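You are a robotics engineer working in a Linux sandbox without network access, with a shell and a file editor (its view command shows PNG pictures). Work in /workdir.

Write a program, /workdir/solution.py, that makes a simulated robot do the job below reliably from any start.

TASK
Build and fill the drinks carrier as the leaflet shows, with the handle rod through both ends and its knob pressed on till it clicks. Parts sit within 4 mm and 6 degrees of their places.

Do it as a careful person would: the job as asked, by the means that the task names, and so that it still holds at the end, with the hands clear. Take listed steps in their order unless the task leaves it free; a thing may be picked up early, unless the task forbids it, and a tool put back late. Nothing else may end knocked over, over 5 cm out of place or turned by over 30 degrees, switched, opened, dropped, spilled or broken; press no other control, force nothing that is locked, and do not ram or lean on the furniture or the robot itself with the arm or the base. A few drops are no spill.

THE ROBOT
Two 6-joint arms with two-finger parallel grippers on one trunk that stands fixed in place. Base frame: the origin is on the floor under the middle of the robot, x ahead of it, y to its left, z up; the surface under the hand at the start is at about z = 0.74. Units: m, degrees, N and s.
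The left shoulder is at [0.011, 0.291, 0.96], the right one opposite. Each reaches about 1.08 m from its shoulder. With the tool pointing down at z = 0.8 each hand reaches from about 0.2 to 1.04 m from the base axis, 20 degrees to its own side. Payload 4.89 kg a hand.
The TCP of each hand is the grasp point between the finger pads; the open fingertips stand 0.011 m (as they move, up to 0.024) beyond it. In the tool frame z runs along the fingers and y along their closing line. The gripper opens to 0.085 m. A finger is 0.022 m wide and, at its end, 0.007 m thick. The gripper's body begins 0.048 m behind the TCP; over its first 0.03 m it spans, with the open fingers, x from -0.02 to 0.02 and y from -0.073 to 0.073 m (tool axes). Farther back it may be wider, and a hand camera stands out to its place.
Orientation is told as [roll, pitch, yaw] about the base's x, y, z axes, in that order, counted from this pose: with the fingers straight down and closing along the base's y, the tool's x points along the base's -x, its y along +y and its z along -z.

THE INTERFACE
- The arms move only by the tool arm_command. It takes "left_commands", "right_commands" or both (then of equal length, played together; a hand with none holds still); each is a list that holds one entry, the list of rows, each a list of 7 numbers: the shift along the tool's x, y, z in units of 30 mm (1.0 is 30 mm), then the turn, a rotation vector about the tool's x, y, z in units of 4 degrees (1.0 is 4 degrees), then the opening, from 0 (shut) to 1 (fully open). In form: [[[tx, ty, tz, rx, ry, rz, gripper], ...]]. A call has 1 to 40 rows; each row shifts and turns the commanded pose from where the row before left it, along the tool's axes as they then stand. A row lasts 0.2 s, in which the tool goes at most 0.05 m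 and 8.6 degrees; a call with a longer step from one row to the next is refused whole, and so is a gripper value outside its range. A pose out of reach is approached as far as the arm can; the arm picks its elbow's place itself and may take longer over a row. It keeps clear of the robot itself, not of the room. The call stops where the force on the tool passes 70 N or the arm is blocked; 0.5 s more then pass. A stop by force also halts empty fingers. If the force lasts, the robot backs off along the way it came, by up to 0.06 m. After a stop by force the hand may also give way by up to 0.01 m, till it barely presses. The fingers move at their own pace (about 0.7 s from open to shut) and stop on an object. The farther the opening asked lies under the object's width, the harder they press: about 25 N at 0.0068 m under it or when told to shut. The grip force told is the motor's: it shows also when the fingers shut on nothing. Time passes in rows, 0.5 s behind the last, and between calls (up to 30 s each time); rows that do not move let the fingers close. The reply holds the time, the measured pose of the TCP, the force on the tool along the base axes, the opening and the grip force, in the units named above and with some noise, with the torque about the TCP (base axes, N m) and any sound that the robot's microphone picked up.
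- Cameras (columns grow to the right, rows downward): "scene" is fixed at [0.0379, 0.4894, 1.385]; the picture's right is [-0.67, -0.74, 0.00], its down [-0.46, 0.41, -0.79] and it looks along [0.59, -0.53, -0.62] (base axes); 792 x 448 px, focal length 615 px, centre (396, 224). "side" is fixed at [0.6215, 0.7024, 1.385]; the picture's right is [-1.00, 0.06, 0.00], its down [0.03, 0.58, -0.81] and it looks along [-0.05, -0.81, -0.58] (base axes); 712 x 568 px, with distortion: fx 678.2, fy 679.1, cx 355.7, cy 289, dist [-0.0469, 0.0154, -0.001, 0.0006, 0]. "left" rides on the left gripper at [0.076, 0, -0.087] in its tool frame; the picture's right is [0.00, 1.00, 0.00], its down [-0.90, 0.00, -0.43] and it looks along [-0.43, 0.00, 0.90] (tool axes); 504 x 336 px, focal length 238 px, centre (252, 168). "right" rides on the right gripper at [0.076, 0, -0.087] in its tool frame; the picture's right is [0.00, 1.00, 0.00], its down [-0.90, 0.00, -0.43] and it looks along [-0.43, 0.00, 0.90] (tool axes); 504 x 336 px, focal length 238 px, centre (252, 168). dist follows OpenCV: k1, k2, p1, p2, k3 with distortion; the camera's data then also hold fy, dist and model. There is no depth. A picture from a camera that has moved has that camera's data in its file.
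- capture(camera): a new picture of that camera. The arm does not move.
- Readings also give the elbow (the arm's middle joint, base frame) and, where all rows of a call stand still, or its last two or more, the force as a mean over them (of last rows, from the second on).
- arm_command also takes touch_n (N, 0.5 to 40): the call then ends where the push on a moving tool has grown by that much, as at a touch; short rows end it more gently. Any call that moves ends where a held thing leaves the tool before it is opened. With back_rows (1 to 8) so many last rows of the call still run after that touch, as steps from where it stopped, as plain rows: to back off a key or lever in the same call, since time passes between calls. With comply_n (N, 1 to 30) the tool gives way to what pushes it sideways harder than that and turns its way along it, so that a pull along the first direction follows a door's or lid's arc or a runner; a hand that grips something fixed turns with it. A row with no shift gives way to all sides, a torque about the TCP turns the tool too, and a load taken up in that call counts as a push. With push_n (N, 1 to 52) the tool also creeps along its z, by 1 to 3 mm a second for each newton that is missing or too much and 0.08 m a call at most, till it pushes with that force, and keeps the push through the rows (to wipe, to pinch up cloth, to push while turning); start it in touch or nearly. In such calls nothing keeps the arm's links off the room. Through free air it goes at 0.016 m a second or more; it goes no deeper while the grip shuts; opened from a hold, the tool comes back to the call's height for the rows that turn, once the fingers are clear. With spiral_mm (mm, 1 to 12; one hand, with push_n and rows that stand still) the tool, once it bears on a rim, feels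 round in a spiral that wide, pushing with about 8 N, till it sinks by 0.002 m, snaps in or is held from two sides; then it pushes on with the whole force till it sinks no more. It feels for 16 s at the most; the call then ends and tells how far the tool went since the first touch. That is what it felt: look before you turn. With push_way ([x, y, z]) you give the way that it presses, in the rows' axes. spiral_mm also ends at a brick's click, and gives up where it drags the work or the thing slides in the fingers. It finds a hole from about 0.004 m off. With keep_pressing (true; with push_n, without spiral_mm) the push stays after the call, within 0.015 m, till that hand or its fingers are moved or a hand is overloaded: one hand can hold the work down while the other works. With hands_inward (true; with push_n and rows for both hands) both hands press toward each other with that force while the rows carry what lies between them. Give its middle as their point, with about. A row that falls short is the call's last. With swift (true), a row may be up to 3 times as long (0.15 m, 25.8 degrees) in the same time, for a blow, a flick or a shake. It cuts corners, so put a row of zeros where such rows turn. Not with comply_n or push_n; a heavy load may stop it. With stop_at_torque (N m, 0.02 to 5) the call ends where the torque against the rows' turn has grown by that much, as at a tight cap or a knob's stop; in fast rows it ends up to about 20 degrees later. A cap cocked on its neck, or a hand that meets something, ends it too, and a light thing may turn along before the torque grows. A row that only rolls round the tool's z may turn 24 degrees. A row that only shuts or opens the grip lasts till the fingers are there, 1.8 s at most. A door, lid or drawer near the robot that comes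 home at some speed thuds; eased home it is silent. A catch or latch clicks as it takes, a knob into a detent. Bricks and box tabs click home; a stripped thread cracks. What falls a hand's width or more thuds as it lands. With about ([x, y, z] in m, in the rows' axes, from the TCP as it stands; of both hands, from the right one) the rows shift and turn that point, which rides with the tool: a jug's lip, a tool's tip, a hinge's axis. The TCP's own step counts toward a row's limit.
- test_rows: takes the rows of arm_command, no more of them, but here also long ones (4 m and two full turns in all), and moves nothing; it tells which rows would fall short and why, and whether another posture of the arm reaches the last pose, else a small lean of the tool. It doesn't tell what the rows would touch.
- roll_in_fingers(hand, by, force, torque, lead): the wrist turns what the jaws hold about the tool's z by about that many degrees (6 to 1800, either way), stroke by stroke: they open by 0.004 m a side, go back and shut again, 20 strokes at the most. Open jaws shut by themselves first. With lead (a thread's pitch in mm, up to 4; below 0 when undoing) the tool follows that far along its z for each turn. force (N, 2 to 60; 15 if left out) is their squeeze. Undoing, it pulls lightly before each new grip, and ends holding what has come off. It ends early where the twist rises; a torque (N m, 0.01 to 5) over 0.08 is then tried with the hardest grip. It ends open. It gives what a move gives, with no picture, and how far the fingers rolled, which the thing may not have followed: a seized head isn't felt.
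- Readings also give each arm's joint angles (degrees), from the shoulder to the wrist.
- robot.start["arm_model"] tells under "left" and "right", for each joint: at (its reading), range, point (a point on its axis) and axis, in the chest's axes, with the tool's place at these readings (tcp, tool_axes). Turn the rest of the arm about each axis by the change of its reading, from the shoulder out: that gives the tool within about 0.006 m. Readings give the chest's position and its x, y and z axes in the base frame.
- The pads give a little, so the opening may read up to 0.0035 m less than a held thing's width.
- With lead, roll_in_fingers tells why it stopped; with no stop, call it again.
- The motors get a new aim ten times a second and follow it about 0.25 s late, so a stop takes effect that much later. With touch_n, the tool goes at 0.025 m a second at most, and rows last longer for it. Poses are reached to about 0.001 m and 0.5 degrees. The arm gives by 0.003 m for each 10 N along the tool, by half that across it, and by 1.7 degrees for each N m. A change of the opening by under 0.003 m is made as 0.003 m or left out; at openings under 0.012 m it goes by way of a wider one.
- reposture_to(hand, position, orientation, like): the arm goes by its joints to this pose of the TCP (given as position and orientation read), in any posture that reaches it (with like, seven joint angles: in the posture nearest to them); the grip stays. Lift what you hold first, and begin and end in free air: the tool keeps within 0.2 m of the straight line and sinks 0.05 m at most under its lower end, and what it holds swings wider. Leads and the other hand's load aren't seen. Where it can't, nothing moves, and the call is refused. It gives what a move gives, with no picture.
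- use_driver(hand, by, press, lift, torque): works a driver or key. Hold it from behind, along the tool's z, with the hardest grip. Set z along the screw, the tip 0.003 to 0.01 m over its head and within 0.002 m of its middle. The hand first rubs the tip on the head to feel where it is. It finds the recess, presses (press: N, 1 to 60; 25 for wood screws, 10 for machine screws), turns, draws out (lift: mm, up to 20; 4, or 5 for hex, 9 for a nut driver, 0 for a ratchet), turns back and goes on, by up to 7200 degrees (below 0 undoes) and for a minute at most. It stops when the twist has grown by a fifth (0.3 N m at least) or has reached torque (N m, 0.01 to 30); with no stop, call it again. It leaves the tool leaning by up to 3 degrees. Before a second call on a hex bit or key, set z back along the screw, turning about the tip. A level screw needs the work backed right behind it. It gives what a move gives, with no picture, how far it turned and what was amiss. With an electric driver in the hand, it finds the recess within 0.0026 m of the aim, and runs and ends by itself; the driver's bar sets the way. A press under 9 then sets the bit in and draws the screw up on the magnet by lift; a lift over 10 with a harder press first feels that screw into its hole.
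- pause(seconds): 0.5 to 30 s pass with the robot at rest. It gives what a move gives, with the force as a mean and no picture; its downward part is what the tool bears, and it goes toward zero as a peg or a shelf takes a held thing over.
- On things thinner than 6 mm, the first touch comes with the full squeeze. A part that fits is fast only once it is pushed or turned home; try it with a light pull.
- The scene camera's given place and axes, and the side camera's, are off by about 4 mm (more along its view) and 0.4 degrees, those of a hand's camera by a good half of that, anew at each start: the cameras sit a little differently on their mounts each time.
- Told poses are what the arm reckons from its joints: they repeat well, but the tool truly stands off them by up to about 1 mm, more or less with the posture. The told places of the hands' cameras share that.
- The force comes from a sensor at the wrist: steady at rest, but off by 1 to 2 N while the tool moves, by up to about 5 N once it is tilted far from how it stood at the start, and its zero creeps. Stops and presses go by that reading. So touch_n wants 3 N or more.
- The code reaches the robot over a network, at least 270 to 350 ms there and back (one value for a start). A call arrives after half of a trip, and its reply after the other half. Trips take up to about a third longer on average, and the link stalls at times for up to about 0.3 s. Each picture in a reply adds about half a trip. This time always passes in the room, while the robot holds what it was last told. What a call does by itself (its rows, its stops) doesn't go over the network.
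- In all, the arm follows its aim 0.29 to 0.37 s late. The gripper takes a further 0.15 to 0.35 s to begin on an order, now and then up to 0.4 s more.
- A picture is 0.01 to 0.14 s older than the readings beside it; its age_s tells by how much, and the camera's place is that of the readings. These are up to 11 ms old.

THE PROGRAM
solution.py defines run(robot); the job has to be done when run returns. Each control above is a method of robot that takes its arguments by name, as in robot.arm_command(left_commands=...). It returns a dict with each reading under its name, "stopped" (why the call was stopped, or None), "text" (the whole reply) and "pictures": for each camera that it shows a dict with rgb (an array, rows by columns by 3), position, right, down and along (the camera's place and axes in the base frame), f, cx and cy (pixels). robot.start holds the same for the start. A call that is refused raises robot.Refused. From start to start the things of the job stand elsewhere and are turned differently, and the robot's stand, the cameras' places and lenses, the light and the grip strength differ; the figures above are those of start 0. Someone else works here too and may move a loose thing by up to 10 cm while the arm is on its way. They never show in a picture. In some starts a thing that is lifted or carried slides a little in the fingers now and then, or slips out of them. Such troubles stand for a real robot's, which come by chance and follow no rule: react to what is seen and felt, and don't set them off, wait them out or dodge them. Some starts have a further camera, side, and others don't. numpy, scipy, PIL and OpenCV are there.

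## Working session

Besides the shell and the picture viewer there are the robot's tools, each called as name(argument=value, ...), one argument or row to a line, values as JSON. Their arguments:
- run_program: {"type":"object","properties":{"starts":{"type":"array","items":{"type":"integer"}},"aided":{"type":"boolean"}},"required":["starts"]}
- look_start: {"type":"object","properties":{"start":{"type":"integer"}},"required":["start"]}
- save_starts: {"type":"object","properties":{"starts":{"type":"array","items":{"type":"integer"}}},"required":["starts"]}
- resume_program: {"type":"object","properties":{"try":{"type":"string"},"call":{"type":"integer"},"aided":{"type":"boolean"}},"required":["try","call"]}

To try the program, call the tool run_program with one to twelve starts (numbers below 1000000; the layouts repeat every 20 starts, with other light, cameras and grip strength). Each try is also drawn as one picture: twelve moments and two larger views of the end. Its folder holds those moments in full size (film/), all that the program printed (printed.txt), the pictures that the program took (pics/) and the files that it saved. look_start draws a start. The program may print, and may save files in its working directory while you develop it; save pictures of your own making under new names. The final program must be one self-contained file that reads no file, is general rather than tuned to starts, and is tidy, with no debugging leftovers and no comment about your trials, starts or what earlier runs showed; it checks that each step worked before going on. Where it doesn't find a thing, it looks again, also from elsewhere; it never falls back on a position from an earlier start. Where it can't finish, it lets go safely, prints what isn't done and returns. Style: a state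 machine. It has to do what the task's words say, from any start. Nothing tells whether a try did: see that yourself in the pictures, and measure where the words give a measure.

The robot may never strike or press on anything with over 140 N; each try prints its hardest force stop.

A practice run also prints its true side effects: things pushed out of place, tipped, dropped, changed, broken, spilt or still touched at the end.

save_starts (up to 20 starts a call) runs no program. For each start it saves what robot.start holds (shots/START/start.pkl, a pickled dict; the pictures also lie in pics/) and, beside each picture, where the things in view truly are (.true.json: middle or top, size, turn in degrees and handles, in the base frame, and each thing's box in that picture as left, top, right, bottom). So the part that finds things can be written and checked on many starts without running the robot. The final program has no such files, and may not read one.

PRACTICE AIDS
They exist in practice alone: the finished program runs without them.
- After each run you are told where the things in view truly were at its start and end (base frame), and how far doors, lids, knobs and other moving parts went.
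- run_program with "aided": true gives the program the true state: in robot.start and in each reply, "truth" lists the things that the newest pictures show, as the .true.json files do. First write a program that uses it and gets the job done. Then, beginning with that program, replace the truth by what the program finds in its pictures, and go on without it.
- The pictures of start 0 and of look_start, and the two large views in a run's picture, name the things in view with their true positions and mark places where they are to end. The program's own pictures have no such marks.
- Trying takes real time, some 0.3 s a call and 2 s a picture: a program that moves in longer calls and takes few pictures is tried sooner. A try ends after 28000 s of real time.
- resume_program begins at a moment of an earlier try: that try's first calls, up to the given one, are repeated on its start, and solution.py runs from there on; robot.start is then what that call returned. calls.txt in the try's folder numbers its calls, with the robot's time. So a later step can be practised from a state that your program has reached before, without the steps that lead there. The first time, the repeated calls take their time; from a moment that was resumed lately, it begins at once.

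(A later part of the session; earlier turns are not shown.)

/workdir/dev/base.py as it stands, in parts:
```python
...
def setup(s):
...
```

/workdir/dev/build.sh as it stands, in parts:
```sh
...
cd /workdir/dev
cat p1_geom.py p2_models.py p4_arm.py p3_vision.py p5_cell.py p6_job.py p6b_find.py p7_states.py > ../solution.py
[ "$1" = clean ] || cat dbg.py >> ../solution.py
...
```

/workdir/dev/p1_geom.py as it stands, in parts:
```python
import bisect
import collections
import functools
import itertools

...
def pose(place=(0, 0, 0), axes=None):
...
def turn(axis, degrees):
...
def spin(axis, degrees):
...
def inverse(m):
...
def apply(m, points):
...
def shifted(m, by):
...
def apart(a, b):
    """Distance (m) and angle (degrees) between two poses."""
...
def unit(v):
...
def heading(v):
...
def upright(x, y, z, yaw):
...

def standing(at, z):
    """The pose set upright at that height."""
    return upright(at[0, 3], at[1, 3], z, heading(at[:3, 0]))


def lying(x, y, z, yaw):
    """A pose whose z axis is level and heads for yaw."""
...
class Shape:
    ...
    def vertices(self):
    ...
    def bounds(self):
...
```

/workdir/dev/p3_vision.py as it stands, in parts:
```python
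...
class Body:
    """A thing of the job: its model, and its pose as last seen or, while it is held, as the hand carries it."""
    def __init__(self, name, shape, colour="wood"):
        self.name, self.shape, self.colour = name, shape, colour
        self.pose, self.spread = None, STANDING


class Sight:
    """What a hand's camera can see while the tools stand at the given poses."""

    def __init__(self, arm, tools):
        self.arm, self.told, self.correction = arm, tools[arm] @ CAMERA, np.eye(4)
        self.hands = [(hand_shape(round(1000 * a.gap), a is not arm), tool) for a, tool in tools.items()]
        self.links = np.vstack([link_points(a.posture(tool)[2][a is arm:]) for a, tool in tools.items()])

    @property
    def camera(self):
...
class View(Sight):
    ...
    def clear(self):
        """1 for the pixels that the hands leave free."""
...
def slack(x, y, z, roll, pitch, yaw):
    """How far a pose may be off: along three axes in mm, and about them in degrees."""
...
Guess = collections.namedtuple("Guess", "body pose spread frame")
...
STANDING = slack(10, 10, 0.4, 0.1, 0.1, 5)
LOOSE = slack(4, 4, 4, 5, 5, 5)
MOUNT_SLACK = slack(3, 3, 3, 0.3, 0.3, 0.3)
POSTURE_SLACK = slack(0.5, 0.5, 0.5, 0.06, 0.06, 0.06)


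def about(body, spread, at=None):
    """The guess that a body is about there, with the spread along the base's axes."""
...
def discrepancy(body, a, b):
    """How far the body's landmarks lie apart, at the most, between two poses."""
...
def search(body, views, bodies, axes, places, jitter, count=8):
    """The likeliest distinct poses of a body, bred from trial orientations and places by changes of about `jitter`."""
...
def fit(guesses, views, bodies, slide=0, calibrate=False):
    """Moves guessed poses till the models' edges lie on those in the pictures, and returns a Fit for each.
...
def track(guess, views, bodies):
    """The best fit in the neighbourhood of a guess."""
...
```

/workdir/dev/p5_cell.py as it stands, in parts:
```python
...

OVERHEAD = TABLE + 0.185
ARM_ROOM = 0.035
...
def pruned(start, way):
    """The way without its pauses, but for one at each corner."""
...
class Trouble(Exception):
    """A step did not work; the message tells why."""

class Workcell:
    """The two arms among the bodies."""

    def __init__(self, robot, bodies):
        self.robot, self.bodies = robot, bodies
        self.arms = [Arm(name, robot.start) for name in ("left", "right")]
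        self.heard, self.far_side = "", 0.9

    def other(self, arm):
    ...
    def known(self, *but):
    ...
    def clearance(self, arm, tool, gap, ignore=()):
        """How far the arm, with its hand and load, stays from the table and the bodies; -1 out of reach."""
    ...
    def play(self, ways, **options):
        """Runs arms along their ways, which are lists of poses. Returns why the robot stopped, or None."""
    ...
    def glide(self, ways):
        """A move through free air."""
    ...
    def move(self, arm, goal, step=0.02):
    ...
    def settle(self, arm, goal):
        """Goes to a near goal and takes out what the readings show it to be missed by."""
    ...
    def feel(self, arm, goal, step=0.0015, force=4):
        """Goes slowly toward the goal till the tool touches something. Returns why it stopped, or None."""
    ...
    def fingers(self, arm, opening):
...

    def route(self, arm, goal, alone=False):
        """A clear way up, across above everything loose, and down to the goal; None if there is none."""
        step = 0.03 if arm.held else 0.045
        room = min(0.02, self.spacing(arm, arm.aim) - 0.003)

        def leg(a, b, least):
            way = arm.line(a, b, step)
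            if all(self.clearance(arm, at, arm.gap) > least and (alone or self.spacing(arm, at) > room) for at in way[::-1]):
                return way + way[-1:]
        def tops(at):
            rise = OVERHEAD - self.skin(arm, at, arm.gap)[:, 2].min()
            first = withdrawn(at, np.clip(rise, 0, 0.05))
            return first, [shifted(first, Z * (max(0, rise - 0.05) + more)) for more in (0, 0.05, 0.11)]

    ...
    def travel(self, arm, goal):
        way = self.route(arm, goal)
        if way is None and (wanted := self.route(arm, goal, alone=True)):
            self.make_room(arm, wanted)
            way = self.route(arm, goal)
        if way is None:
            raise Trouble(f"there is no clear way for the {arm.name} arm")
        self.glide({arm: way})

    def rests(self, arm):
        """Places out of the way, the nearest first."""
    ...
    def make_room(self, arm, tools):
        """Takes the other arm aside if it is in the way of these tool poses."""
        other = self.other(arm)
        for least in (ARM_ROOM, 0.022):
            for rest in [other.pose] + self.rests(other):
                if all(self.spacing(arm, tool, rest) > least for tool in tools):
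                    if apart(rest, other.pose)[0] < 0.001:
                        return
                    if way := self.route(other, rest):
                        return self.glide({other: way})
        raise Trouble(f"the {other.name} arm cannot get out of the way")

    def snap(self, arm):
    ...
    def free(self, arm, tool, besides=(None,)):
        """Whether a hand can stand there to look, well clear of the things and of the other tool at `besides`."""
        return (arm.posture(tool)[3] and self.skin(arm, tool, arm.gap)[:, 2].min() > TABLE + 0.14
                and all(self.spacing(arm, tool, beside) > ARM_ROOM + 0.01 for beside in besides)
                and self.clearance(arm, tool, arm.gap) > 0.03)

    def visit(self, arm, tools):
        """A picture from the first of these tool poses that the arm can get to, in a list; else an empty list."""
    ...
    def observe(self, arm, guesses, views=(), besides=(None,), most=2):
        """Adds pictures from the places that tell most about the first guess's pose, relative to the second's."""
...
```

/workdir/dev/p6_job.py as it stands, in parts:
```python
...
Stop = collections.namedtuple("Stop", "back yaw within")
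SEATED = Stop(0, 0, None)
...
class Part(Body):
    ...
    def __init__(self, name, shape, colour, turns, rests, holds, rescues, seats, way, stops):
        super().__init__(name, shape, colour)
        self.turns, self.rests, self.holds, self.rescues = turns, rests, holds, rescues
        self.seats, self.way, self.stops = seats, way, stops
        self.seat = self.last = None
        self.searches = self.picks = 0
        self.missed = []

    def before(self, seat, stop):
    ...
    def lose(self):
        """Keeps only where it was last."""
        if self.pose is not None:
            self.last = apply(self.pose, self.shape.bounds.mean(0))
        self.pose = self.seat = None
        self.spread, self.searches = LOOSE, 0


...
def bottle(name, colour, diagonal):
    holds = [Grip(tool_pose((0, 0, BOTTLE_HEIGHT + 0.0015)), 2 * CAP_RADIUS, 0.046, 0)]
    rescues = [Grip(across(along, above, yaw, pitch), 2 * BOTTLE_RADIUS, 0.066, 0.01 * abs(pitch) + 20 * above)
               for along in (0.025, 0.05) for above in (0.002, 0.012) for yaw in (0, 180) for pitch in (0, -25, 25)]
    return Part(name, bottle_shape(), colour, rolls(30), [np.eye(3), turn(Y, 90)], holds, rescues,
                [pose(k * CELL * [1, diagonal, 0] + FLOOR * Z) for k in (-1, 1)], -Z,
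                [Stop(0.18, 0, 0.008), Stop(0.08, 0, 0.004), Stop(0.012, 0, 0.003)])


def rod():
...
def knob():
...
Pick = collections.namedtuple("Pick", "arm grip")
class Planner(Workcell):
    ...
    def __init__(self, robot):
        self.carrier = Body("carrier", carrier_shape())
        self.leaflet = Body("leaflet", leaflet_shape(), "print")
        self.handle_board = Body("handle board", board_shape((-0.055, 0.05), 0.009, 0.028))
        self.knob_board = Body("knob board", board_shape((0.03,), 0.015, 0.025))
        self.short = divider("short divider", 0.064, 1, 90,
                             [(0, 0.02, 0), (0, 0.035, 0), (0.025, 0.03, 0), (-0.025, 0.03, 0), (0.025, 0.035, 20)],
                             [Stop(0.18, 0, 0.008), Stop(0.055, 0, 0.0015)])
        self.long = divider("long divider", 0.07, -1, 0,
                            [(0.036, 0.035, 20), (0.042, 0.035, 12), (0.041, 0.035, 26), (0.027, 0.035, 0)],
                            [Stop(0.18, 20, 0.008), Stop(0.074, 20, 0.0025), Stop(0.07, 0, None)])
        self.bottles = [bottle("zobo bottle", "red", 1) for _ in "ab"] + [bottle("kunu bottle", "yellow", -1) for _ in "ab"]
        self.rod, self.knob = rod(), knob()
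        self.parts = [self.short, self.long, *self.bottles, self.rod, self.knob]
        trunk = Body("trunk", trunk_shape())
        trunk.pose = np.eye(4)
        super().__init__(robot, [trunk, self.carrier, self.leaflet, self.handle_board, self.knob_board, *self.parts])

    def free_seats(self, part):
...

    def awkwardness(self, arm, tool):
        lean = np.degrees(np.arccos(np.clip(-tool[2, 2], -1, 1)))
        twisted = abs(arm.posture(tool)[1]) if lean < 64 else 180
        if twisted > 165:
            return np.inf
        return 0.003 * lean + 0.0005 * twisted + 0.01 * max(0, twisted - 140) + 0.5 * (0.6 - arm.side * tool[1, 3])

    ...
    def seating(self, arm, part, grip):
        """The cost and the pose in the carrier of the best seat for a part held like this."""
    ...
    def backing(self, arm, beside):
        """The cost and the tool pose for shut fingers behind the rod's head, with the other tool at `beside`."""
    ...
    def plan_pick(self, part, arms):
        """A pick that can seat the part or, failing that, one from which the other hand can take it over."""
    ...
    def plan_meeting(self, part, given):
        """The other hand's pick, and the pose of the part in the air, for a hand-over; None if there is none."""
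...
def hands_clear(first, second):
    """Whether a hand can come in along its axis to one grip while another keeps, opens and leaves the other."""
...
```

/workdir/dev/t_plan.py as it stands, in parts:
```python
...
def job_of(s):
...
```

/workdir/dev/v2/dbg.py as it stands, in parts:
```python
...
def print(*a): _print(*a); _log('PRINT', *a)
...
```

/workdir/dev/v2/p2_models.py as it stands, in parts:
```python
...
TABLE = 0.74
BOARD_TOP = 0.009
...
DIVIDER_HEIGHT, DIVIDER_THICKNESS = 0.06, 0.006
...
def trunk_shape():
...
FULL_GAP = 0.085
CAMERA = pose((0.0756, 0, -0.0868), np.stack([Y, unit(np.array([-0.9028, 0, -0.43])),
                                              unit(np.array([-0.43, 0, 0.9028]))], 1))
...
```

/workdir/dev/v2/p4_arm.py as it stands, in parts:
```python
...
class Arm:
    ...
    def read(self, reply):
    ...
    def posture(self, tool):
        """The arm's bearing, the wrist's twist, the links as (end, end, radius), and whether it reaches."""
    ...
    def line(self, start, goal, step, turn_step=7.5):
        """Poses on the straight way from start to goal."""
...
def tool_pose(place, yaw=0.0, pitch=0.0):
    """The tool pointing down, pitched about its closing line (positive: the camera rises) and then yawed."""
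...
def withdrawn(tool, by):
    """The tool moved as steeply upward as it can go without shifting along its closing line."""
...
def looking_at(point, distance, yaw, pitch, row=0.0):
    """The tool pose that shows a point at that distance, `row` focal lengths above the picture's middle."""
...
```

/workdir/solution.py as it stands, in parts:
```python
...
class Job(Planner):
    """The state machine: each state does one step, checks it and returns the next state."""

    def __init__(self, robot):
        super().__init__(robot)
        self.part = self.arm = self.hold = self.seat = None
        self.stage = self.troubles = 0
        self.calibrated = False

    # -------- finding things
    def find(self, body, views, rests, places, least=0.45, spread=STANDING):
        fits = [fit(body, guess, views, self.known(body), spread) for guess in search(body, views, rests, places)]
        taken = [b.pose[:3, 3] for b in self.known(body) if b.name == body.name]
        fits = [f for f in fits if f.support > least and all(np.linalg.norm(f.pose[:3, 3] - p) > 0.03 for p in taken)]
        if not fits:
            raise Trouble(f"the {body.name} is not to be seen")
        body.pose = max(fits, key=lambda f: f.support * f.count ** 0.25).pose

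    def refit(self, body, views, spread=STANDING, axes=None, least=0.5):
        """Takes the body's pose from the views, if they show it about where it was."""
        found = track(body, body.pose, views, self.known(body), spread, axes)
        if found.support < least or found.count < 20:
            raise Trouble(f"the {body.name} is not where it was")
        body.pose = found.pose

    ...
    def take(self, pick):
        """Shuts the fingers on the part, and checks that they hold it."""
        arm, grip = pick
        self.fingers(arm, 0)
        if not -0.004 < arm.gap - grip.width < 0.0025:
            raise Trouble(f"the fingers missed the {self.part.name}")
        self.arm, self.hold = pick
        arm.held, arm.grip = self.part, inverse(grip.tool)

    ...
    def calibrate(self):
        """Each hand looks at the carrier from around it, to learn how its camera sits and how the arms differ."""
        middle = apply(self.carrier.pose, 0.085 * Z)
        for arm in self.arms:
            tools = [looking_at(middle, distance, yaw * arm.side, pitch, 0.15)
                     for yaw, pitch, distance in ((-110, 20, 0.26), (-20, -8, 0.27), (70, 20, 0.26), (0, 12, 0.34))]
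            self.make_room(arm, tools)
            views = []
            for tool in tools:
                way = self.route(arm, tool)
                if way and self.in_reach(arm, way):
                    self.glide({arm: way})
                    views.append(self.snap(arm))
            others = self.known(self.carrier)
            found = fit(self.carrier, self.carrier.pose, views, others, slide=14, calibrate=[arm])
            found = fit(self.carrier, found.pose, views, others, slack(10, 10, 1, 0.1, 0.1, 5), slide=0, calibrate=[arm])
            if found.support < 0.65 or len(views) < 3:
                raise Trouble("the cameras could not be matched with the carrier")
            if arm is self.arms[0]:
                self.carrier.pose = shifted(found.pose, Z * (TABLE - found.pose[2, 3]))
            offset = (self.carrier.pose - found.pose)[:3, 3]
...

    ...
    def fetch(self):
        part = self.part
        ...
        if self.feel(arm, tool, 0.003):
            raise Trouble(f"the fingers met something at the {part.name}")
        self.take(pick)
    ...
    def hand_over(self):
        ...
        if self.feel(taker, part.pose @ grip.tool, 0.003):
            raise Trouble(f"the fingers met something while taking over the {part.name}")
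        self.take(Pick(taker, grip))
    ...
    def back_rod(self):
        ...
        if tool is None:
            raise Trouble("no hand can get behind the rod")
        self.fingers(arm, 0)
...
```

```bash
cd /workdir/dev; python - <<'E'
import re
def sub(f,a,b,n=1):
    s=open(f).read(); assert s.count(a)>=1,(f,a); open(f,'w').write(s.replace(a,b) if n==0 else s.replace(a,b,n))
sub('p1_geom.py','import collections\n','import collections\nimport contextlib\n')
sub('p1_geom.py','''def standing(at, z):
    """The pose set upright at that height."""
    return upright(at[0, 3], at[1, 3], z, heading(at[:3, 0]))
''','''def slid(old, new, normal):
    """The pose nearest to `new` that `old` can come to by sliding on a plane with that normal."""
    angle, shift = Rotation.from_matrix(new[:3, :3] @ old[:3, :3].T).as_rotvec(degrees=True) @ normal, (new - old)[:3, 3]
    return pose(old[:3, 3] + shift - (shift @ normal) * normal, turn(normal, angle) @ old[:3, :3])
''')
sub('p3_vision.py','''        self.pose, self.spread = None, STANDING
''','''        self.pose, self.spread = None, STANDING
        self.last = pose((0.5, 0, TABLE))

    @property
    def middle(self):
        return apply(self.last if self.pose is None else self.pose, self.shape.bounds.mean(0))

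    def lose(self):
        """Keeps only where it was last."""
        if self.pose is not None:
            self.pose, self.last = None, self.pose
''')
sub('p3_vision.py','''LOOSE = slack(4, 4, 4, 5, 5, 5)
''','''LOOSE = slack(4, 4, 4, 5, 5, 5)
SETTLED = slack(3, 3, 2, 2, 2, 2)
HELD = slack(8, 0.4, 8, 0.15, 8, 0.15)
''')
sub('p5_cell.py','OVERHEAD = TABLE + 0.185','OVERHEAD = TABLE + 0.19')
sub('p5_cell.py','''    def route(self, arm, goal, alone=False):''','''    def headroom(self, arm, tool):
        """How far the hand and its load stand above the height that clears every loose thing."""
        return self.skin(arm, tool, arm.gap)[:, 2].min() - OVERHEAD

    def rise(self, arm):
        """Lifts a hand out from among the things."""
        if self.headroom(arm, arm.pose) < -0.005:
            off = withdrawn(arm.pose, 0.04)
            top = shifted(off, Z * max(0, -self.headroom(arm, off)))
            self.glide({arm: pruned(arm.aim, arm.line(arm.aim, off, 0.012) + arm.line(off, top, 0.025))})

    def route(self, arm, goal, alone=False):''')
sub('p5_cell.py','rise = OVERHEAD - self.skin(arm, at, arm.gap)[:, 2].min()','rise = -self.headroom(arm, at)')
sub('p5_cell.py','''        return (arm.posture(tool)[3] and self.skin(arm, tool, arm.gap)[:, 2].min() > TABLE + 0.14''','''        return (arm.posture(tool)[3] and self.headroom(arm, tool) > -0.05''')
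sub('p6_job.py','''        self.seat = self.last = None
        self.searches = self.picks = 0
        self.missed = []
''','''        self.seat, self.error = None, 0
        self.searches = self.picks = self.reseats = 0
        self.places, self.missed = [], []
''')
sub('p6_job.py','''        """Keeps only where it was last."""
        if self.pose is not None:
            self.last = apply(self.pose, self.shape.bounds.mean(0))
        self.pose = self.seat = None
        self.spread, self.searches = LOOSE, 0
''','''        super().lose()
        self.seat, self.spread = None, LOOSE
''')
sub('p6_job.py','Stop(0.18,','Stop(0.185,',0)
sub('p6_job.py','''        trunk = Body("trunk", trunk_shape())''','''        self.furniture = [self.handle_board, self.knob_board, self.carrier, self.leaflet]
        trunk = Body("trunk", trunk_shape())''')
sub('p6_job.py','[trunk, self.carrier, self.leaflet, self.handle_board, self.knob_board, *self.parts]','[trunk, self.carrier, self.leaflet, self.handle_board, self.knob_board, *self.parts]')
sub('p6_job.py','''    def awkwardness(self, arm, tool):''','''    def entered(self, part):
        """The free seat that a part is already on its way into, or None."""
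        for seat in self.free_seats(part):
            within = inverse(self.carrier.pose @ seat) @ part.pose
            alike = min(part.turns, key=lambda t: apart(t, within)[1])
            aside = (apply(within, part.shape.landmarks) - apply(alike, part.shape.landmarks))[:, :2]
            depth = part.stops[0].back + within[:3, 3] @ part.way
            if apart(alike, within)[1] < 20 and np.linalg.norm(aside, axis=1).min() < 0.012 and depth > 0.017:
                return seat @ alike
        return None

    def awkwardness(self, arm, tool):''')
E
cat > p6b_find.py <<'E'


# ---------------------------------------------------------------- finding and following things

OVERVIEW = (0.52, 0.22, 25), (0.45, 0.2, -5)
FOUND, GONE = 0.62, 0.45


def standing_trials(middle, half_x, half_y, z, yaw, half_yaw, count=70000):
    """Random upright orientations, and places in an area."""
    x, y, angle = np.random.default_rng(0).uniform(-1, 1, (3, count))
    places = np.column_stack([middle[0] + half_x * x, middle[1] + half_y * y, np.full(count, z)])
    return Rotation.from_rotvec(np.outer(np.radians(yaw + half_yaw * angle), Z)).as_matrix(), places


def fallen_trials(part, scatters, count=300000):
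    """Random orientations and places, near to where it was last, in which a part may have come to lie."""
    random = np.random.default_rng(part.searches)
    tips = Rotation.from_rotvec(random.normal(size=(count, 3)) * random.choice([0.01, 0.12, 0.7], (count, 1)))
    yaws = Rotation.from_rotvec(np.outer(random.uniform(0, 2 * np.pi, count), Z))
    axes = (yaws * tips).as_matrix() @ np.array(part.rests)[random.integers(len(part.rests), size=count)]
    places = part.middle + random.normal(size=(count, 3)) * random.choice(scatters, (count, 1)) - axes @ part.shape.bounds.mean(0)
    lifts = random.uniform(size=count) * random.choice([0.011, 0.03, 0.15], count, p=[0.75, 0.15, 0.1])
    places[:, 2] = TABLE + lifts - (axes[:, 2] @ part.shape.vertices[::3].T).min(1)
    on_table = (places[:, 0] > 0.15) & (np.abs(places[:, 1]) < 0.75)
    return axes[on_table], places[on_table]


def rolled(part, at):
    """The same pose of a round part that lies on its side, with its x axis as far down as can be."""
    if not part.shape.profiles or abs(at[2, 2]) > 0.97:
        return at
    return at @ spin(Z, heading(-at[2, :2]))


class Finder(Planner):
    """Finds the things in the hands' pictures, and keeps up with them."""

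    def idle(self, near):
        """The empty hands, first the one on that point's side."""
        return sorted((arm for arm in self.arms if not arm.held), key=lambda arm: -arm.side * near[1])

    def overview(self):
        """Pictures of the whole table from above."""
        views = []
        for (x, y, pitch), side in itertools.product(OVERVIEW, (1, -1)):
            arm = self.idle(side * Y)[0]
            self.fingers(arm, FULL_GAP)
            self.travel(arm, tool_pose((x, y * side, 1.2), 0, pitch))
            views.append(self.snap(arm))
        return views

    def look_round(self, spot, views, count=3):
        """Pictures of a spot on the table, from sides that differ from each other and from those of these views."""
        spot, found = np.array([spot[0], spot[1], TABLE + 0.02]), []
        tools = [looking_at(spot, distance, yaw, pitch, 0.2) for yaw in range(-180, 180, 20)
                 for distance, pitch in ((0.34, 5), (0.34, 25), (0.42, 10))]
        for arm in self.idle(spot):
            self.make_way(arm, spot)
            free = [tool for tool in tools if self.free(arm, tool)]
            for _ in range(count - len(found)):
                taken = [unit(view.camera[:3, 3] - spot) for view in views + found] or [Z]
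                free.sort(key=lambda tool: max(unit(apply(tool, CAMERA[:3, 3]) - spot) @ line for line in taken) + tool[2, 3])
                found += self.visit(arm, free)
            if len(found) == count:
                break
        return found

    def make_way(self, arm, spot):
        """Readies an empty hand to look at a spot."""
        self.fingers(arm, FULL_GAP)
        with contextlib.suppress(Blocked):
            self.make_room(arm, [tool_pose((np.clip(spot[0], 0.4, 0.7) + dx, spot[1], 1.05)) for dx in (-0.08, 0.08)])

    def put(self, body, at):
        """Sets a body's pose; what is built into the carrier goes with it."""
        body.pose = at
        for part in self.parts:
            if body is self.carrier and part.seat is not None:
                part.pose = None if at is None else at @ part.seat

    def sits(self, body, at):
        """Whether a body could rest at that pose: on something, and not inside it."""
        skin = apply(at, body.shape.skin)
        gap = min(skin[:, 2].min() - TABLE, *(b.shape.clearance(apply(inverse(b.pose), skin)) for b in self.known(body)))
        twins = [b for b in self.known(body) if b.name == body.name]
        return -0.0065 < gap < 0.006 and all(discrepancy(body, at, twin.pose) > 0.03 for twin in twins)

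    def find(self, body, views, trials):
        """Looks for an upright body among the trials, and takes its pose if the views show it."""
        guesses = search(body, views, self.known(), *trials, slack(5, 5, 0, 0, 0, 2), 4)
        fits = [fit([about(body, STANDING, at)], views, self.known(), slide=5)[0] for at in guesses]
        fits = [found._replace(pose=slid(at, found.pose, Z)) for at, found in zip(guesses, fits) if found.support > GONE]
        fits = [found for found in fits if self.sits(body, found.pose)]
        if fits:
            self.put(body, max(fits, key=merit).pose)
            body.spread = STANDING

    def locate(self, guess, views):
        """The pose of a body that the views must show about where it is guessed to be."""
        for scale in (1, 2.5):
            found = track(guess._replace(spread=guess.spread * scale), views, self.known())
            if found.support > GONE + 0.05 * scale and found.count > 20:
                return found.pose
        raise Trouble(f"the {guess.body.name} is not where it was")

    def follow(self, body, views):
        """Brings the pose of a body that rests somewhere up to date."""
        at = self.locate(about(body, body.spread), views)
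        self.put(body, slid(body.pose, at, Z) if body.spread is STANDING else at)

    def review(self, views, bodies):
        """Forgets those of the loose bodies that the views should show, but do not, and returns them."""
        gone = []
        for body in bodies:
            if body.pose is None or any(arm.held is body for arm in self.arms) or body in self.parts and body.seat is not None:
                continue
            seen = fit([about(body, body.spread / 4)], views, self.known())[0]
            if seen.count > 60 and seen.support < FOUND:
                try:
                    self.follow(body, views)
                except Trouble:
                    body.lose()
                    self.put(body, None)
                    gone.append(body)
        return gone

    def best_way_up(self, part, at, views):
        """The fit near that pose, or that with the part turned over, whichever the views bear out better."""
        middle = pose(part.shape.bounds.mean(0))
        first = track(about(part, LOOSE, at), views, self.known())
        over = fit([about(part, LOOSE, first.pose @ middle @ spin(X, 180) @ inverse(middle))], views, self.known())[0]
        return max(first, over, key=merit)

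    def candidates(self, part, views, scatters):
        """Fits of a part that may lie anyhow, the best first."""
        guesses = search(part, views, self.known(), *fallen_trials(part, scatters), slack(5, 5, 4, 9, 9, 6))
        fits = [self.best_way_up(part, at, views) for at in guesses]
        return sorted((found for found in fits if found.support > GONE and self.sits(part, found.pose)), key=merit, reverse=True)
E
python - <<'E'
def sub(f,a,b,n=1):
    s=open(f).read(); assert s.count(a)>=1,(f,a); open(f,'w').write(s.replace(a,b) if n==0 else s.replace(a,b,n))
f='/workdir/dev/p5_cell.py'
sub(f,'''class Workcell:''','''class Blocked(Trouble):
    """No clear way was found; nothing has moved."""


class Workcell:''')
sub(f,'raise Trouble(f"there is no clear way','raise Blocked(f"there is no clear way')
sub(f,'raise Trouble(f"the {other.name} arm cannot','raise Blocked(f"the {other.name} arm cannot')
E
cat > p7_states.py <<'E'


# ---------------------------------------------------------------- the job

TOLERANCE = 0.004
MOST_TROUBLES, MOST_SEARCHES, MOST_PICKS, MOST_SNAGS = 30, 5, 10, 3
FEELERS = 0.0008 * np.array([[0, 0, 0], [0, 0, 0], Y, -Y, X, -X, 2 * Y, -2 * Y, X + Y, -X - Y, X - Y, Y - X])


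class Job(Finder):
    """The state machine: each state does one step, checks it and returns the next state."""

    def __init__(self, robot):
        super().__init__(robot)
        self.part = self.arm = self.hold = self.seat = self.stage = None
        self.panorama, self.calibrated, self.inspected = [], False, False
        self.troubles = self.snags = self.jams = 0

    # -------- the held part and its way in

    def aim_for(self, stop):
        """The tool pose that brings the part to a stop; after jams it is a little to one side."""
        seat = self.carrier.pose @ self.seat @ pose(FEELERS[self.jams % len(FEELERS)])
        return self.part.before(seat, stop) @ inverse(self.arm.grip)

    def shortfall(self):
        return -apply(inverse(self.carrier.pose @ self.seat), self.part.pose[:3, 3]) @ self.part.way

    def held_guess(self):
        return Guess(self.part, self.arm.pose @ inverse(self.hold.tool), HELD, self.arm.pose)

    def see_grip(self, views):
        """Finds how the part sits in the fingers; it can only have slid between the pads."""
        guess = self.held_guess()
        self.part.pose = slid(guess.pose, self.locate(guess, views), self.arm.pose[:3, 1])
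        self.arm.grip = inverse(self.arm.pose) @ self.part.pose
        self.hold = self.hold._replace(tool=inverse(self.arm.grip))

    def look(self):
        """Sees, with both hands' cameras, how the held part stands to the carrier."""
        part, arm = self.part, self.arm
        besides = [arm.pose, self.aim_for(part.stops[0]), self.aim_for(SEATED)]
        self.fingers(self.other(arm), FULL_GAP)
        views = self.observe(self.other(arm), [self.held_guess(), about(self.carrier, STANDING)], [self.snap(arm)], besides)
        self.follow(self.carrier, views)
        self.see_grip(views)
        held, carrier = fit([self.held_guess(), about(self.carrier, STANDING)], views, self.known())
        part.pose = self.carrier.pose @ inverse(carrier.pose) @ held.pose
        arm.grip = inverse(arm.pose) @ part.pose

    def take(self, pick):
        """Shuts the fingers on the part, and checks that they hold it."""
        arm, grip = pick
        self.fingers(arm, 0)
        if not -0.004 < arm.gap - grip.width < 0.0025:
            raise Trouble(f"the fingers missed the {self.part.name}")
        self.arm, self.hold = pick
        arm.held, arm.grip = self.part, inverse(grip.tool)

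    def let_go(self, arm):
        """Opens the fingers a little, if they press on something, and lifts the hand clear."""
        arm.held = None
        if arm.opening == 0 and arm.gap > 0.0015:
            self.fingers(arm, self.hold.opening if arm.gap < self.hold.opening - 0.004 else min(FULL_GAP, arm.gap + 0.01))
        self.rise(arm)

    def back_up(self, stage):
        """Takes the part back along its way in, from stop to stop."""
        for self.stage in range(self.stage, stage - 1, -1):
            self.move(self.arm, self.aim_for(self.part.stops[self.stage]), 0.006)

    def measure(self, part, views):
        """Sees how far a part that is built in stands from its seat, and returns its pose."""
        self.follow(self.carrier, views)
        guess = about(part, SETTLED, self.locate(about(part, SETTLED), views))
        found, carrier = fit([guess, about(self.carrier, STANDING)], views, self.known())
        part.error = discrepancy(part, found.pose, carrier.pose @ part.seat)
        return found.pose

    def sits_well(self, part):
        """The rod may stand out a little till the knob draws it home."""
        allowed = 0.8 * TOLERANCE + 0.001 * part.reseats
        return part.error < allowed + 0.004 * (part is self.rod and self.knob.seat is None)

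    # -------- states

    def survey(self):
        """Finds the boards, the carrier and the leaflet, and the parts that stand in their places."""
        views = self.panorama = self.overview()
        self.review(views, self.furniture + self.parts)
        areas = {self.handle_board: ((0.5, 0.25), 0.22, 0.24, TABLE, 0, 30), self.knob_board: ((0.5, -0.25), 0.22, 0.24, TABLE, 0, 30),
                 self.carrier: ((0.5, 0), 0.22, 0.27, TABLE, heading(self.carrier.last[:3, 0]), 90),
                 self.leaflet: ((0.7, 0.15), 0.2, 0.35, TABLE, 0, 30)}
        homes = {self.short: (self.knob_board, upright(0.11, 0, BOARD_TOP + DIVIDER_HEIGHT / 2, 90)),
                 self.long: (self.handle_board, upright(0.11, 0, BOARD_TOP + DIVIDER_HEIGHT / 2, 90)),
                 self.rod: (self.handle_board, lying(-0.1, 0.078, 0.031, -90)),
                 self.knob: (self.knob_board, lying(-0.1, 0.041, 0.031, 90))}
        for body in self.furniture:
            if body.pose is not None:
                continue
            self.find(body, views, standing_trials(*areas[body]))
            if body.pose is None:
                self.find(body, views + self.look_round(areas[body][0], views), standing_trials(*areas[body]))
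            if body.pose is None:
                raise Trouble(f"the {body.name} is not to be seen")
            for part, (board, home) in homes.items():
                if board is body and not part.places:
                    part.pose, part.spread = board.pose @ home, STANDING
        self.far_side = self.leaflet.pose[0, 3] + 0.2
        for part in self.bottles:
            if part.pose is None:
                self.find(part, views, standing_trials((0.5, 0), 0.3, 0.58, TABLE + BOARD_TOP, 0, 0, 30000))
        return self.choose if self.calibrated else self.calibrate

    def calibrate(self):
        """Each hand looks at the carrier from around it, to learn how its camera sits and how the arms differ."""
        for arm in self.arms:
            tools = [looking_at(self.carrier.middle, distance, yaw * arm.side, pitch, 0.15)
                     for yaw, pitch, distance in ((-110, 20, 0.26), (-20, -8, 0.27), (70, 20, 0.26), (0, 12, 0.34))]
            self.make_room(arm, tools)
            views = [view for tool in tools for view in self.visit(arm, [tool])]
            views += self.look_round(self.carrier.middle, views, 3 - len(views), [arm])
            at = fit([about(self.carrier, STANDING)], views, self.known(), slide=14, calibrate=True)[0].pose
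            at = fit([about(self.carrier, slack(10, 10, 1, 0.1, 0.1, 5), at)], views, self.known(), calibrate=True)[0].pose
            if arm is self.arms[0]:
                self.put(self.carrier, slid(self.carrier.pose, at, Z))
            offset = (self.carrier.pose - at)[:3, 3]
            supports = [fit([about(self.carrier, POSTURE_SLACK, at)], [view], self.known())[0].support for view in views]
            if min(supports) < GONE or np.mean(supports) < FOUND or np.linalg.norm(offset) > 0.005:
                arm.mount = np.eye(4)
                raise Trouble("the pictures do not agree on where the carrier stands")
            arm.camera_offset += offset
            arm.tool_offset += offset + np.mean([(v.told - v.tool @ CAMERA)[:3, 3] for v in views], axis=0)
            arm.aim = arm.pose
        self.calibrated = True
        return self.choose

    def choose(self):
        """First what is in the hand, then what is lost, then the leaflet's next part."""
        if any(arm.held for arm in self.arms):
            return self.carry if self.snags < MOST_SNAGS else self.put_down
        lost, loose = [p for p in self.parts if p.pose is None], [p for p in self.parts if p.seat is None]
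        if not loose:
            return self.finish if self.inspected else self.inspect
        self.part = (lost or loose)[0]
        if self.part.searches >= MOST_SEARCHES or self.part.picks >= MOST_PICKS:
            return self.give_up
        return self.seek if lost else self.fetch

    def seek(self):
        """Looks for a part that is not where it was: first near there, then farther and from other places."""
        part = self.part
        spot = part.middle + turn(Z, 100 * part.searches) @ X * 0.15 * (part.searches > 1)
        scatters = (0.02, 0.06, 0.15) if part.searches == 0 else (0.06, 0.2, 0.4)
        part.searches += 1
        views = self.panorama + self.look_round(spot, self.panorama if part.searches > 1 else [])
        for found in self.candidates(part, views, scatters)[:2]:
            part.pose = found.pose
            try:
                arm = self.idle(part.middle)[0]
                self.make_way(arm, part.middle)
                closer = self.observe(arm, [about(part, LOOSE)])
            finally:
                part.pose = None
            found = self.best_way_up(part, found.pose, closer or views)
            if found.support > FOUND and self.sits(part, found.pose):
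                part.pose, part.spread, part.searches = rolled(part, found.pose), LOOSE, 0
                return self.choose
        raise Trouble(f"the {part.name} is not to be seen")

    def fetch(self):
        """Has a close look at the part and at what stands round it."""
        part = self.part
        part.picks += 1
        self.arm = self.plan_pick(part, self.arms).arm
        self.make_way(self.arm, part.middle)
        self.close_ups = self.observe(self.arm, [about(part, part.spread)], most=1)
        near = [b for b in self.furniture + self.parts if np.linalg.norm(b.middle - part.middle) < 0.2 and not self.panorama]
        for body in self.review(self.close_ups, [part] + near):
            raise Trouble(f"the {body.name} is not where it was")
        self.follow(part, self.close_ups)
        return self.grasp

    def grasp(self):
        part, self.panorama = self.part, []
        pick = arm, grip = self.plan_pick(part, self.arms)
        tool, self.hold = part.pose @ grip.tool, grip
        part.missed.append(tool)
        self.fingers(arm, grip.opening)
        self.make_room(arm, [tool, shifted(withdrawn(tool, 0.05), Z * max(0.03, OVERHEAD - 0.02 - tool[2, 3]))])
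        self.travel(arm, withdrawn(tool, 0.04))
        try:
            self.follow(part, [self.snap(arm)] + self.close_ups)
            tool = part.pose @ grip.tool
            self.settle(arm, withdrawn(tool, 0.035))
            if self.feel(arm, tool, 0.003):
                raise Trouble(f"the fingers met something at the {part.name}")
            self.take(pick)
        except Trouble:
            part.lose()
            raise
        part.missed.pop()
        self.snags = self.jams = 0
        self.seat = self.entered(part)
        if self.seat is not None:
            self.stage = max(k for k, stop in enumerate(part.stops) if k == 0 or stop.back > self.shortfall())
            return self.retreat
        part.places.append(part.pose)
        self.move(arm, withdrawn(tool, 0.04), 0.008)
        return self.carry

    def hand_over(self):
        """Passes the part, in the air, to the other hand, in a grip that can seat it."""
        part, giver, taker = self.part, self.arm, self.other(self.arm)
        self.fingers(taker, FULL_GAP)
        for looked in (False, True):
            meeting = self.plan_meeting(part, Pick(giver, self.hold))
            if meeting is None:
                return self.put_down
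            (_, grip), at = meeting
            self.travel(giver, at @ self.hold.tool)
            if not looked:
                self.see_grip(self.observe(taker, [self.held_guess()], [self.snap(giver)]))
        given, back = self.hold, pose(-0.09 * Z)
        self.fingers(taker, grip.opening)
        self.travel(taker, part.pose @ grip.tool @ back)
        self.see_grip([self.snap(giver), self.snap(taker)])
        if not hands_clear(self.hold, grip):
            raise Trouble(f"the {part.name} has slid too far to be taken over")
        leaving, opening = taker, grip.opening
        try:
            self.settle(taker, part.pose @ grip.tool @ pose(-0.045 * Z))
            if self.feel(taker, part.pose @ grip.tool, 0.003):
                raise Trouble(f"the fingers met something while taking over the {part.name}")
            self.take(Pick(taker, grip))
            leaving, opening, giver.held = giver, given.opening, None
        finally:
            self.fingers(leaving, opening)
            self.move(leaving, leaving.aim @ back, 0.01)
        return self.carry

    def carry(self):
        self.seat = self.seating(self.arm, self.part, self.hold)[1]
        if self.seat is None:
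            return self.hand_over
        tools = [self.aim_for(stop) for stop in self.part.stops + [SEATED]]
        self.make_room(self.arm, tools)
        self.travel(self.arm, tools[0])
        self.stage = 0
        return self.align

    def align(self):
        """Looks and corrects till the part is at its stop."""
        part, arm = self.part, self.arm
        stop = part.stops[self.stage]
        for _ in range(4):
            if stop.within:
                self.look()
            tools = [self.aim_for(s) for s in part.stops[self.stage:] + [SEATED]]
            if min(self.clearance(arm, tool, self.hold.opening, [part]) for tool in tools) < -0.0015:
                raise Trouble(f"the {part.name} is held so that the hand would not fit")
            self.make_room(arm, tools)
            miss = discrepancy(part, part.pose, tools[0] @ arm.grip)
            self.settle(arm, tools[0])
            if not stop.within or miss < stop.within:
                break
        if stop is not part.stops[-1]:
            return self.advance
        return self.back_rod if part is self.knob else self.insert

    def advance(self):
        if self.feel(self.arm, self.aim_for(self.part.stops[self.stage + 1]), 0.004):
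            return self.retreat
        self.stage += 1
        return self.align

    def insert(self):
        """Goes on till the part bears on the carrier's floor, or the rod's head is at the carrier's end."""
        self.feel(self.arm, self.aim_for(SEATED if self.part is self.rod else Stop(-0.006, 0, None)), 0.002)
        if abs(self.shortfall()) > 0.0025:
            self.look()
        return self.release if self.shortfall() < 0.0025 else self.retreat

    def retreat(self):
        """The part is not home: goes back to the last stop with a look."""
        self.jams += 1
        if self.jams % 4 == 0:
            raise Trouble(f"the {self.part.name} sticks {1000 * self.shortfall():.0f} mm short of its seat")
        self.back_up(max(k for k, stop in enumerate(self.part.stops[:self.stage + 1]) if stop.within))
        return self.align

    def back_rod(self):
        """The free hand sets its shut fingers against the rod's head."""
        arm = self.other(self.arm)
        tool = self.backing(arm, [self.arm.pose, self.aim_for(SEATED)])[1]
        if tool is None:
            raise Trouble("no hand can get behind the rod")
        self.fingers(arm, 0)
        away = shifted(tool, -0.02 * self.rod.pose[:3, 2])
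        self.travel(arm, away)
        self.settle(arm, away)
        self.feel(arm, tool, 0.001)
        return self.press

    def press(self):
        """Both hands press toward each other till the knob clicks."""
        arm, backer, axis = self.arm, self.other(self.arm), self.rod.pose[:3, 2]
        self.feel(arm, self.aim_for(SEATED), 0.001)
        self.heard = ""
        for _ in range(16):
            self.play({arm: [shifted(arm.aim, -0.001 * axis)] * 3, backer: [shifted(backer.aim, 0.0005 * axis)] * 3})
            clicked = "snap" in self.heard or "click" in self.heard
            if clicked or arm.force @ axis > 35:
                break
        self.play({a: [shifted(a.pose, k * 0.001 * axis)] * 2 for a, k in ((arm, 1), (backer, -1))})
        self.move(backer, shifted(backer.aim, -0.015 * axis))
        if clicked:
            self.part.seat, arm.held = self.seat, None
        self.rise(backer)
        return self.release if clicked else self.retreat

    def release(self):
        self.part.seat, self.stage = self.seat, None
        self.let_go(self.arm)
        return self.verify

    def verify(self):
        """Sees that the part sits in its place; if not, it is to be taken again."""
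        part, views = self.part, []
        for arm in self.idle(self.arm.side * Y):
            self.make_way(arm, part.middle)
            views = self.observe(arm, [about(part, SETTLED), about(self.carrier, STANDING)], views, most=1)
            try:
                at = self.measure(part, views)
            except Trouble:
                at = None
            if at is not None and self.sits_well(part):
                return self.choose
        if at is None:
            self.follow(self.carrier, views)
            part.lose()
            raise Trouble(f"the {part.name} is not in its seat")
        part.pose, part.seat, part.spread = at, None, SETTLED
        part.reseats += 1
        return self.choose

    def inspect(self):
        """A last look at the bottles, which later steps may have shifted."""
        views = self.look_round(self.carrier.middle, [])
        for self.part in self.bottles:
            self.measure(self.part, views)
            if not self.sits_well(self.part):
                return self.verify
        self.inspected = True
        return self.finish

    def put_down(self):
        """Sets the part down where it has rested before, to take it anew."""
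        part, arm = self.part, self.arm
        tools = [place @ t @ self.hold.tool for place in part.places if self.sits(part, place) for t in part.turns]
        tools = [tool for tool in tools if self.awkwardness(arm, tool) < np.inf and self.clearance(arm, tool, self.hold.opening, [part]) > 0]
        if tools:
            tool = min(tools, key=lambda tool: self.awkwardness(arm, tool))
            self.travel(arm, withdrawn(tool, 0.04))
            self.feel(arm, withdrawn(tool, -0.02), 0.002)
        else:
            self.travel(arm, shifted(arm.pose, (part.places[0][:3, 3] - part.middle) * [1, 1, 0]))
            self.lower(arm)
        part.lose()
        self.let_go(arm)
        return self.survey

    def lower(self, arm):
        """Goes straight down till the load touches something."""
        self.feel(arm, shifted(arm.pose, Z * (TABLE - OVERHEAD - self.headroom(arm, arm.pose) - 0.02)), 0.003)

    def recover(self):
        """Gets the hands out into free air, to take stock."""
        self.troubles += 1
        self.snags += 1
        if self.troubles > MOST_TROUBLES:
            return self.give_up
        for arm in sorted(self.arms, key=lambda a: a.held is not None):
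            if not arm.held:
                self.let_go(arm)
            elif self.stage is not None:
                self.back_up(0)
        self.stage = None
        return self.survey

    def give_up(self):
        for arm in self.arms:
            with contextlib.suppress(Trouble):
                if arm.held and self.stage is None:
                    self.put_down()
            with contextlib.suppress(Trouble):
                if arm.held:
                    self.lower(arm)
            with contextlib.suppress(Trouble):
                self.let_go(arm)
        return self.finish

    def finish(self):
        for arm in sorted(self.arms, key=lambda a: -a.side * a.pose[1, 3]):
            with contextlib.suppress(Trouble):
                self.travel(arm, self.rests(arm)[0])
        undone = [f"the {p.name} is not built in" if p.seat is None else f"the {p.name} is {1000 * p.error:.0f} mm off its place"
                  for p in self.parts if p.seat is None or p.error > TOLERANCE]
        print("Not done: " + "; ".join(undone) + "." if undone else "The carrier is built and filled.")


def run(robot):
    job = Job(robot)
    state = job.survey
    while state:
        try:
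            state = state()
        except Trouble as trouble:
            print(f"{state.__name__}: {trouble}")
            state = job.recover
E
python - <<'E'
def sub(f,a,b,n=1):
    s=open(f).read(); assert s.count(a)>=1,(f,a); open(f,'w').write(s.replace(a,b) if n==0 else s.replace(a,b,n))
f='/workdir/dev/p6b_find.py'
sub(f,'def look_round(self, spot, views, count=3):','def look_round(self, spot, views, count=3, arms=None):')
sub(f,'''        for arm in self.idle(spot):
            self.make_way(arm, spot)''','''        for arm in arms or self.idle(spot):
            if len(found) >= count:
                break
            self.make_way(arm, spot)''')
sub(f,'''            if len(found) == count:
                break
''','')
f='/workdir/dev/p7_states.py'
sub(f,'self.panorama, self.calibrated, self.inspected = [], False, False','self.panorama, self.close_ups = [], []\n        self.calibrated = self.inspected = False')
E
cat > t_survey.py <<'E'
from t_plan import *
for s in map(int,sys.argv[1:]):
    arms,V,T=setup(s); V=V[:4]; j=job_of(s); true=[b.pose for b in j.bodies]; t0=time.process_time()
    for b in j.bodies[1:]: b.pose=None
    j.overview=lambda: V; j.look_round=lambda *a: []; txt=''
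    try: j.survey()
    except Trouble as e: txt+=str(e)
    for b in j.bodies[1:]:
        if b.pose is None: txt+=f' {b.name} NONE!!!'; continue
        e=min(np.linalg.norm((b.pose-t)[:2,3]) for o,t in zip(j.bodies,true) if o.name==b.name); f=fit([about(b,STANDING/4)],V,j.known())[0]
        txt+=f' {b.name[:2]} {1000*e:.0f}/{f.support:.2f}'+('!!!' if e>.008 else '')
    t1=time.process_time()-t0
    print(s,txt,f'{t1:.0f}s',[b.name for b in j.review(V,j.furniture+j.parts)],flush=True)
E
./f20.sh t_survey.py
```

```text
0  ca 4/0.78 le 6/0.85 ha 4/0.78 kn 5/0.74 sh 5/0.69 lo 4/0.65 zo 416/0.71!!! zo 5/0.67 ku 554/0.68!!! ku 6/0.81 ha 4/0.66 en 5/0.62 21s []
1  ca 0/0.76 le 3/0.85 ha 1/0.82 kn 1/0.80 sh 2/0.78 lo 1/0.69 zo 425/0.80!!! zo 505/0.81!!! ku 1/0.69 ku 426/0.75!!! ha 2/0.60 en 1/0.73 20s []
2  ca 1/0.76 le 0/0.75 ha 1/0.82 kn 1/0.82 sh 1/0.76 lo 1/0.74 zo 1/0.79 zo 544/0.82!!! ku 1/0.70 ku 529/0.68!!! ha 2/0.66 en 1/0.83 19s []
3  ca 1/0.76 le 2/0.88 ha 1/0.78 kn 1/0.74 sh 1/0.61 lo 1/0.76 zo 434/0.84!!! zo 1/0.80 ku 2/0.83 ku 1/0.84 ha 1/0.64 en 1/0.60 19s []
4  ca 1/0.74 le 2/0.94 ha 1/0.74 kn 4/0.71 sh 4/0.68 lo 1/0.63 zo 525/0.74!!! zo 429/0.71!!! ku 431/0.63!!! ku 549/0.73!!! ha 2/0.55 en 3/0.50 19s []
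5  ca 2/0.75 le 2/0.67 ha 1/0.84 kn 1/0.70 sh 0/0.61 lo 2/0.75 zo 1/0.73 zo 552/0.77!!! ku 3/0.66 ku 556/0.61!!! ha 1/0.58 en 1/0.65 18s []
6  ca 2/0.80 le 2/0.80 ha 1/0.78 kn 3/0.83 sh 2/0.76 lo 1/0.72 zo 468/0.86!!! zo 585/0.82!!! ku 3/0.85 ku 466/0.68!!! ha 1/0.56 en 2/0.69 18s []
7  ca 2/0.80 le 3/0.82 ha 3/0.78 kn 2/0.83 sh 2/0.65 lo 2/0.69 zo 437/0.79!!! zo 2/0.67 ku 2/0.81 ku 4/0.73 ha 2/0.59 en 2/0.70 18s []
8  ca 2/0.80 le 4/0.89 ha 2/0.82 kn 2/0.80 sh 3/0.76 lo 2/0.71 zo 458/0.77!!! zo 565/0.83!!! ku 457/0.74!!! ku 1/0.79 ha 3/0.70 en 2/0.69 18s []
9  ca 3/0.73 le 3/0.91 ha 3/0.74 kn 1/0.75 sh 1/0.63 lo 3/0.80 zo 424/0.68!!! zo 3/0.62 ku 2/0.81 ku 512/0.67!!! ha 4/0.65 en 1/0.60 20s []
10  ca 4/0.80 le 4/0.89 ha 3/0.78 kn 4/0.69 sh 4/0.61 lo 4/0.67 zo 2/0.77 zo 448/0.75!!! ku 3/0.73 ku 540/0.74!!! ha 4/0.56 en 4/0.57 21s []
11  ca 1/0.78 le 1/0.93 ha 0/0.74 kn 1/0.81 sh 1/0.64 lo 0/0.61 zo 471/0.87!!! zo 552/0.83!!! ku 0/0.90 ku 0/0.88 ha 0/0.59 en 1/0.67 20s []
12  ca 2/0.69 le 3/0.75 ha 2/0.73 kn 3/0.74 sh 2/0.67 lo 2/0.60 zo 426/0.68!!! zo 519/0.73!!! ku 2/0.70 ku 2/0.71 ha 2/0.56 en 3/0.51 20s []
13  ca 2/0.85 le 5/0.96 ha 2/0.83 kn 2/0.85 sh 2/0.72 lo 2/0.78 zo 516/0.92!!! zo 433/0.89!!! ku 2/0.88 ku 2/0.85 ha 2/0.66 en 1/0.78 19s []
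14  ca 4/0.80 le 6/0.80 ha 4/0.80 kn 2/0.85 sh 3/0.79 lo 4/0.80 zo 475/0.79!!! zo 574/0.80!!! ku 0/0.81 ku 470/0.78!!! ha 4/0.66 en 2/0.75 19s []
15  ca 5/0.77 le 3/0.65 ha 3/0.70 kn 4/0.77 sh 4/0.80 lo 4/0.71 zo 425/0.84!!! zo 527/0.74!!! ku 6/0.86 ku 4/0.70 ha 4/0.67 en 4/0.72 18s []
16  ca 2/0.60 le 4/0.83 ha 3/0.68 kn 3/0.69 sh 3/0.62 lo 3/0.72 zo 447/0.78!!! zo 513/0.77!!! ku 4/0.78 ku 4/0.82 ha 3/0.59 en 3/0.57 18s []
17  ca 1/0.80 le 7/0.81 ha 1/0.80 kn 1/0.83 sh 1/0.73 lo 1/0.70 zo 545/0.83!!! zo 423/0.76!!! ku 554/0.84!!! ku 2/0.77 ha 1/0.70 en 2/0.79 18s []
18  ca 3/0.72 le 5/0.75 ha 1/0.74 kn 4/0.79 sh 4/0.66 lo 1/0.70 zo 560/0.82!!! zo 452/0.73!!! ku 2/0.87 ku 457/0.55!!! ha 1/0.59 en 4/0.57 19s []
19  ca 4/0.80 le 10/0.81!!! ha 3/0.82 kn 4/0.82 sh 4/0.76 lo 4/0.84 zo 4/0.82 zo 4/0.77 ku 3/0.82 ku 3/0.87 ha 2/0.69 en 3/0.73 20s []
```

```bash
cd /workdir/dev; cat > t.py <<'E'
from t_plan import *
for s in (1,4):
    arms,V,T=setup(s); V=V[:4]; j=job_of(s)
    print([(k,[t['centre'] for t in v]) for k,v in T.items() if 'bottle' in k])
    for b in j.bottles: print(b.name,b.pose[:3,3]); b.pose=None
    j.overview=lambda: V; j.survey()
    for b in j.bottles: print(b.name,b.pose[:3,3])
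E
python t.py
```

```text
[('zobo bottle', [[0.441, 0.345, 0.81], [0.533, 0.261, 0.81]]), ('kunu bottle', [[0.489, -0.162, 0.81], [0.455, -0.239, 0.81]])]
zobo bottle [0.441 0.345 0.749]
zobo bottle [0.533 0.261 0.749]
kunu bottle [ 0.489 -0.162  0.749]
kunu bottle [ 0.455 -0.239  0.749]
zobo bottle [ 0.488 -0.162  0.749]
zobo bottle [ 0.455 -0.238  0.749]
kunu bottle [ 0.488 -0.162  0.749]
kunu bottle [0.535 0.261 0.749]
[('zobo bottle', [[0.568, 0.432, 0.81], [0.548, 0.315, 0.81]]), ('kunu bottle', [[0.487, -0.108, 0.81], [0.571, -0.206, 0.81]])]
zobo bottle [0.568 0.432 0.749]
zobo bottle [0.548 0.315 0.749]
kunu bottle [ 0.487 -0.108  0.749]
kunu bottle [ 0.571 -0.206  0.749]
zobo bottle [ 0.57  -0.21   0.749]
zobo bottle [ 0.486 -0.109  0.749]
kunu bottle [0.569 0.435 0.749]
kunu bottle [0.548 0.318 0.749]
```

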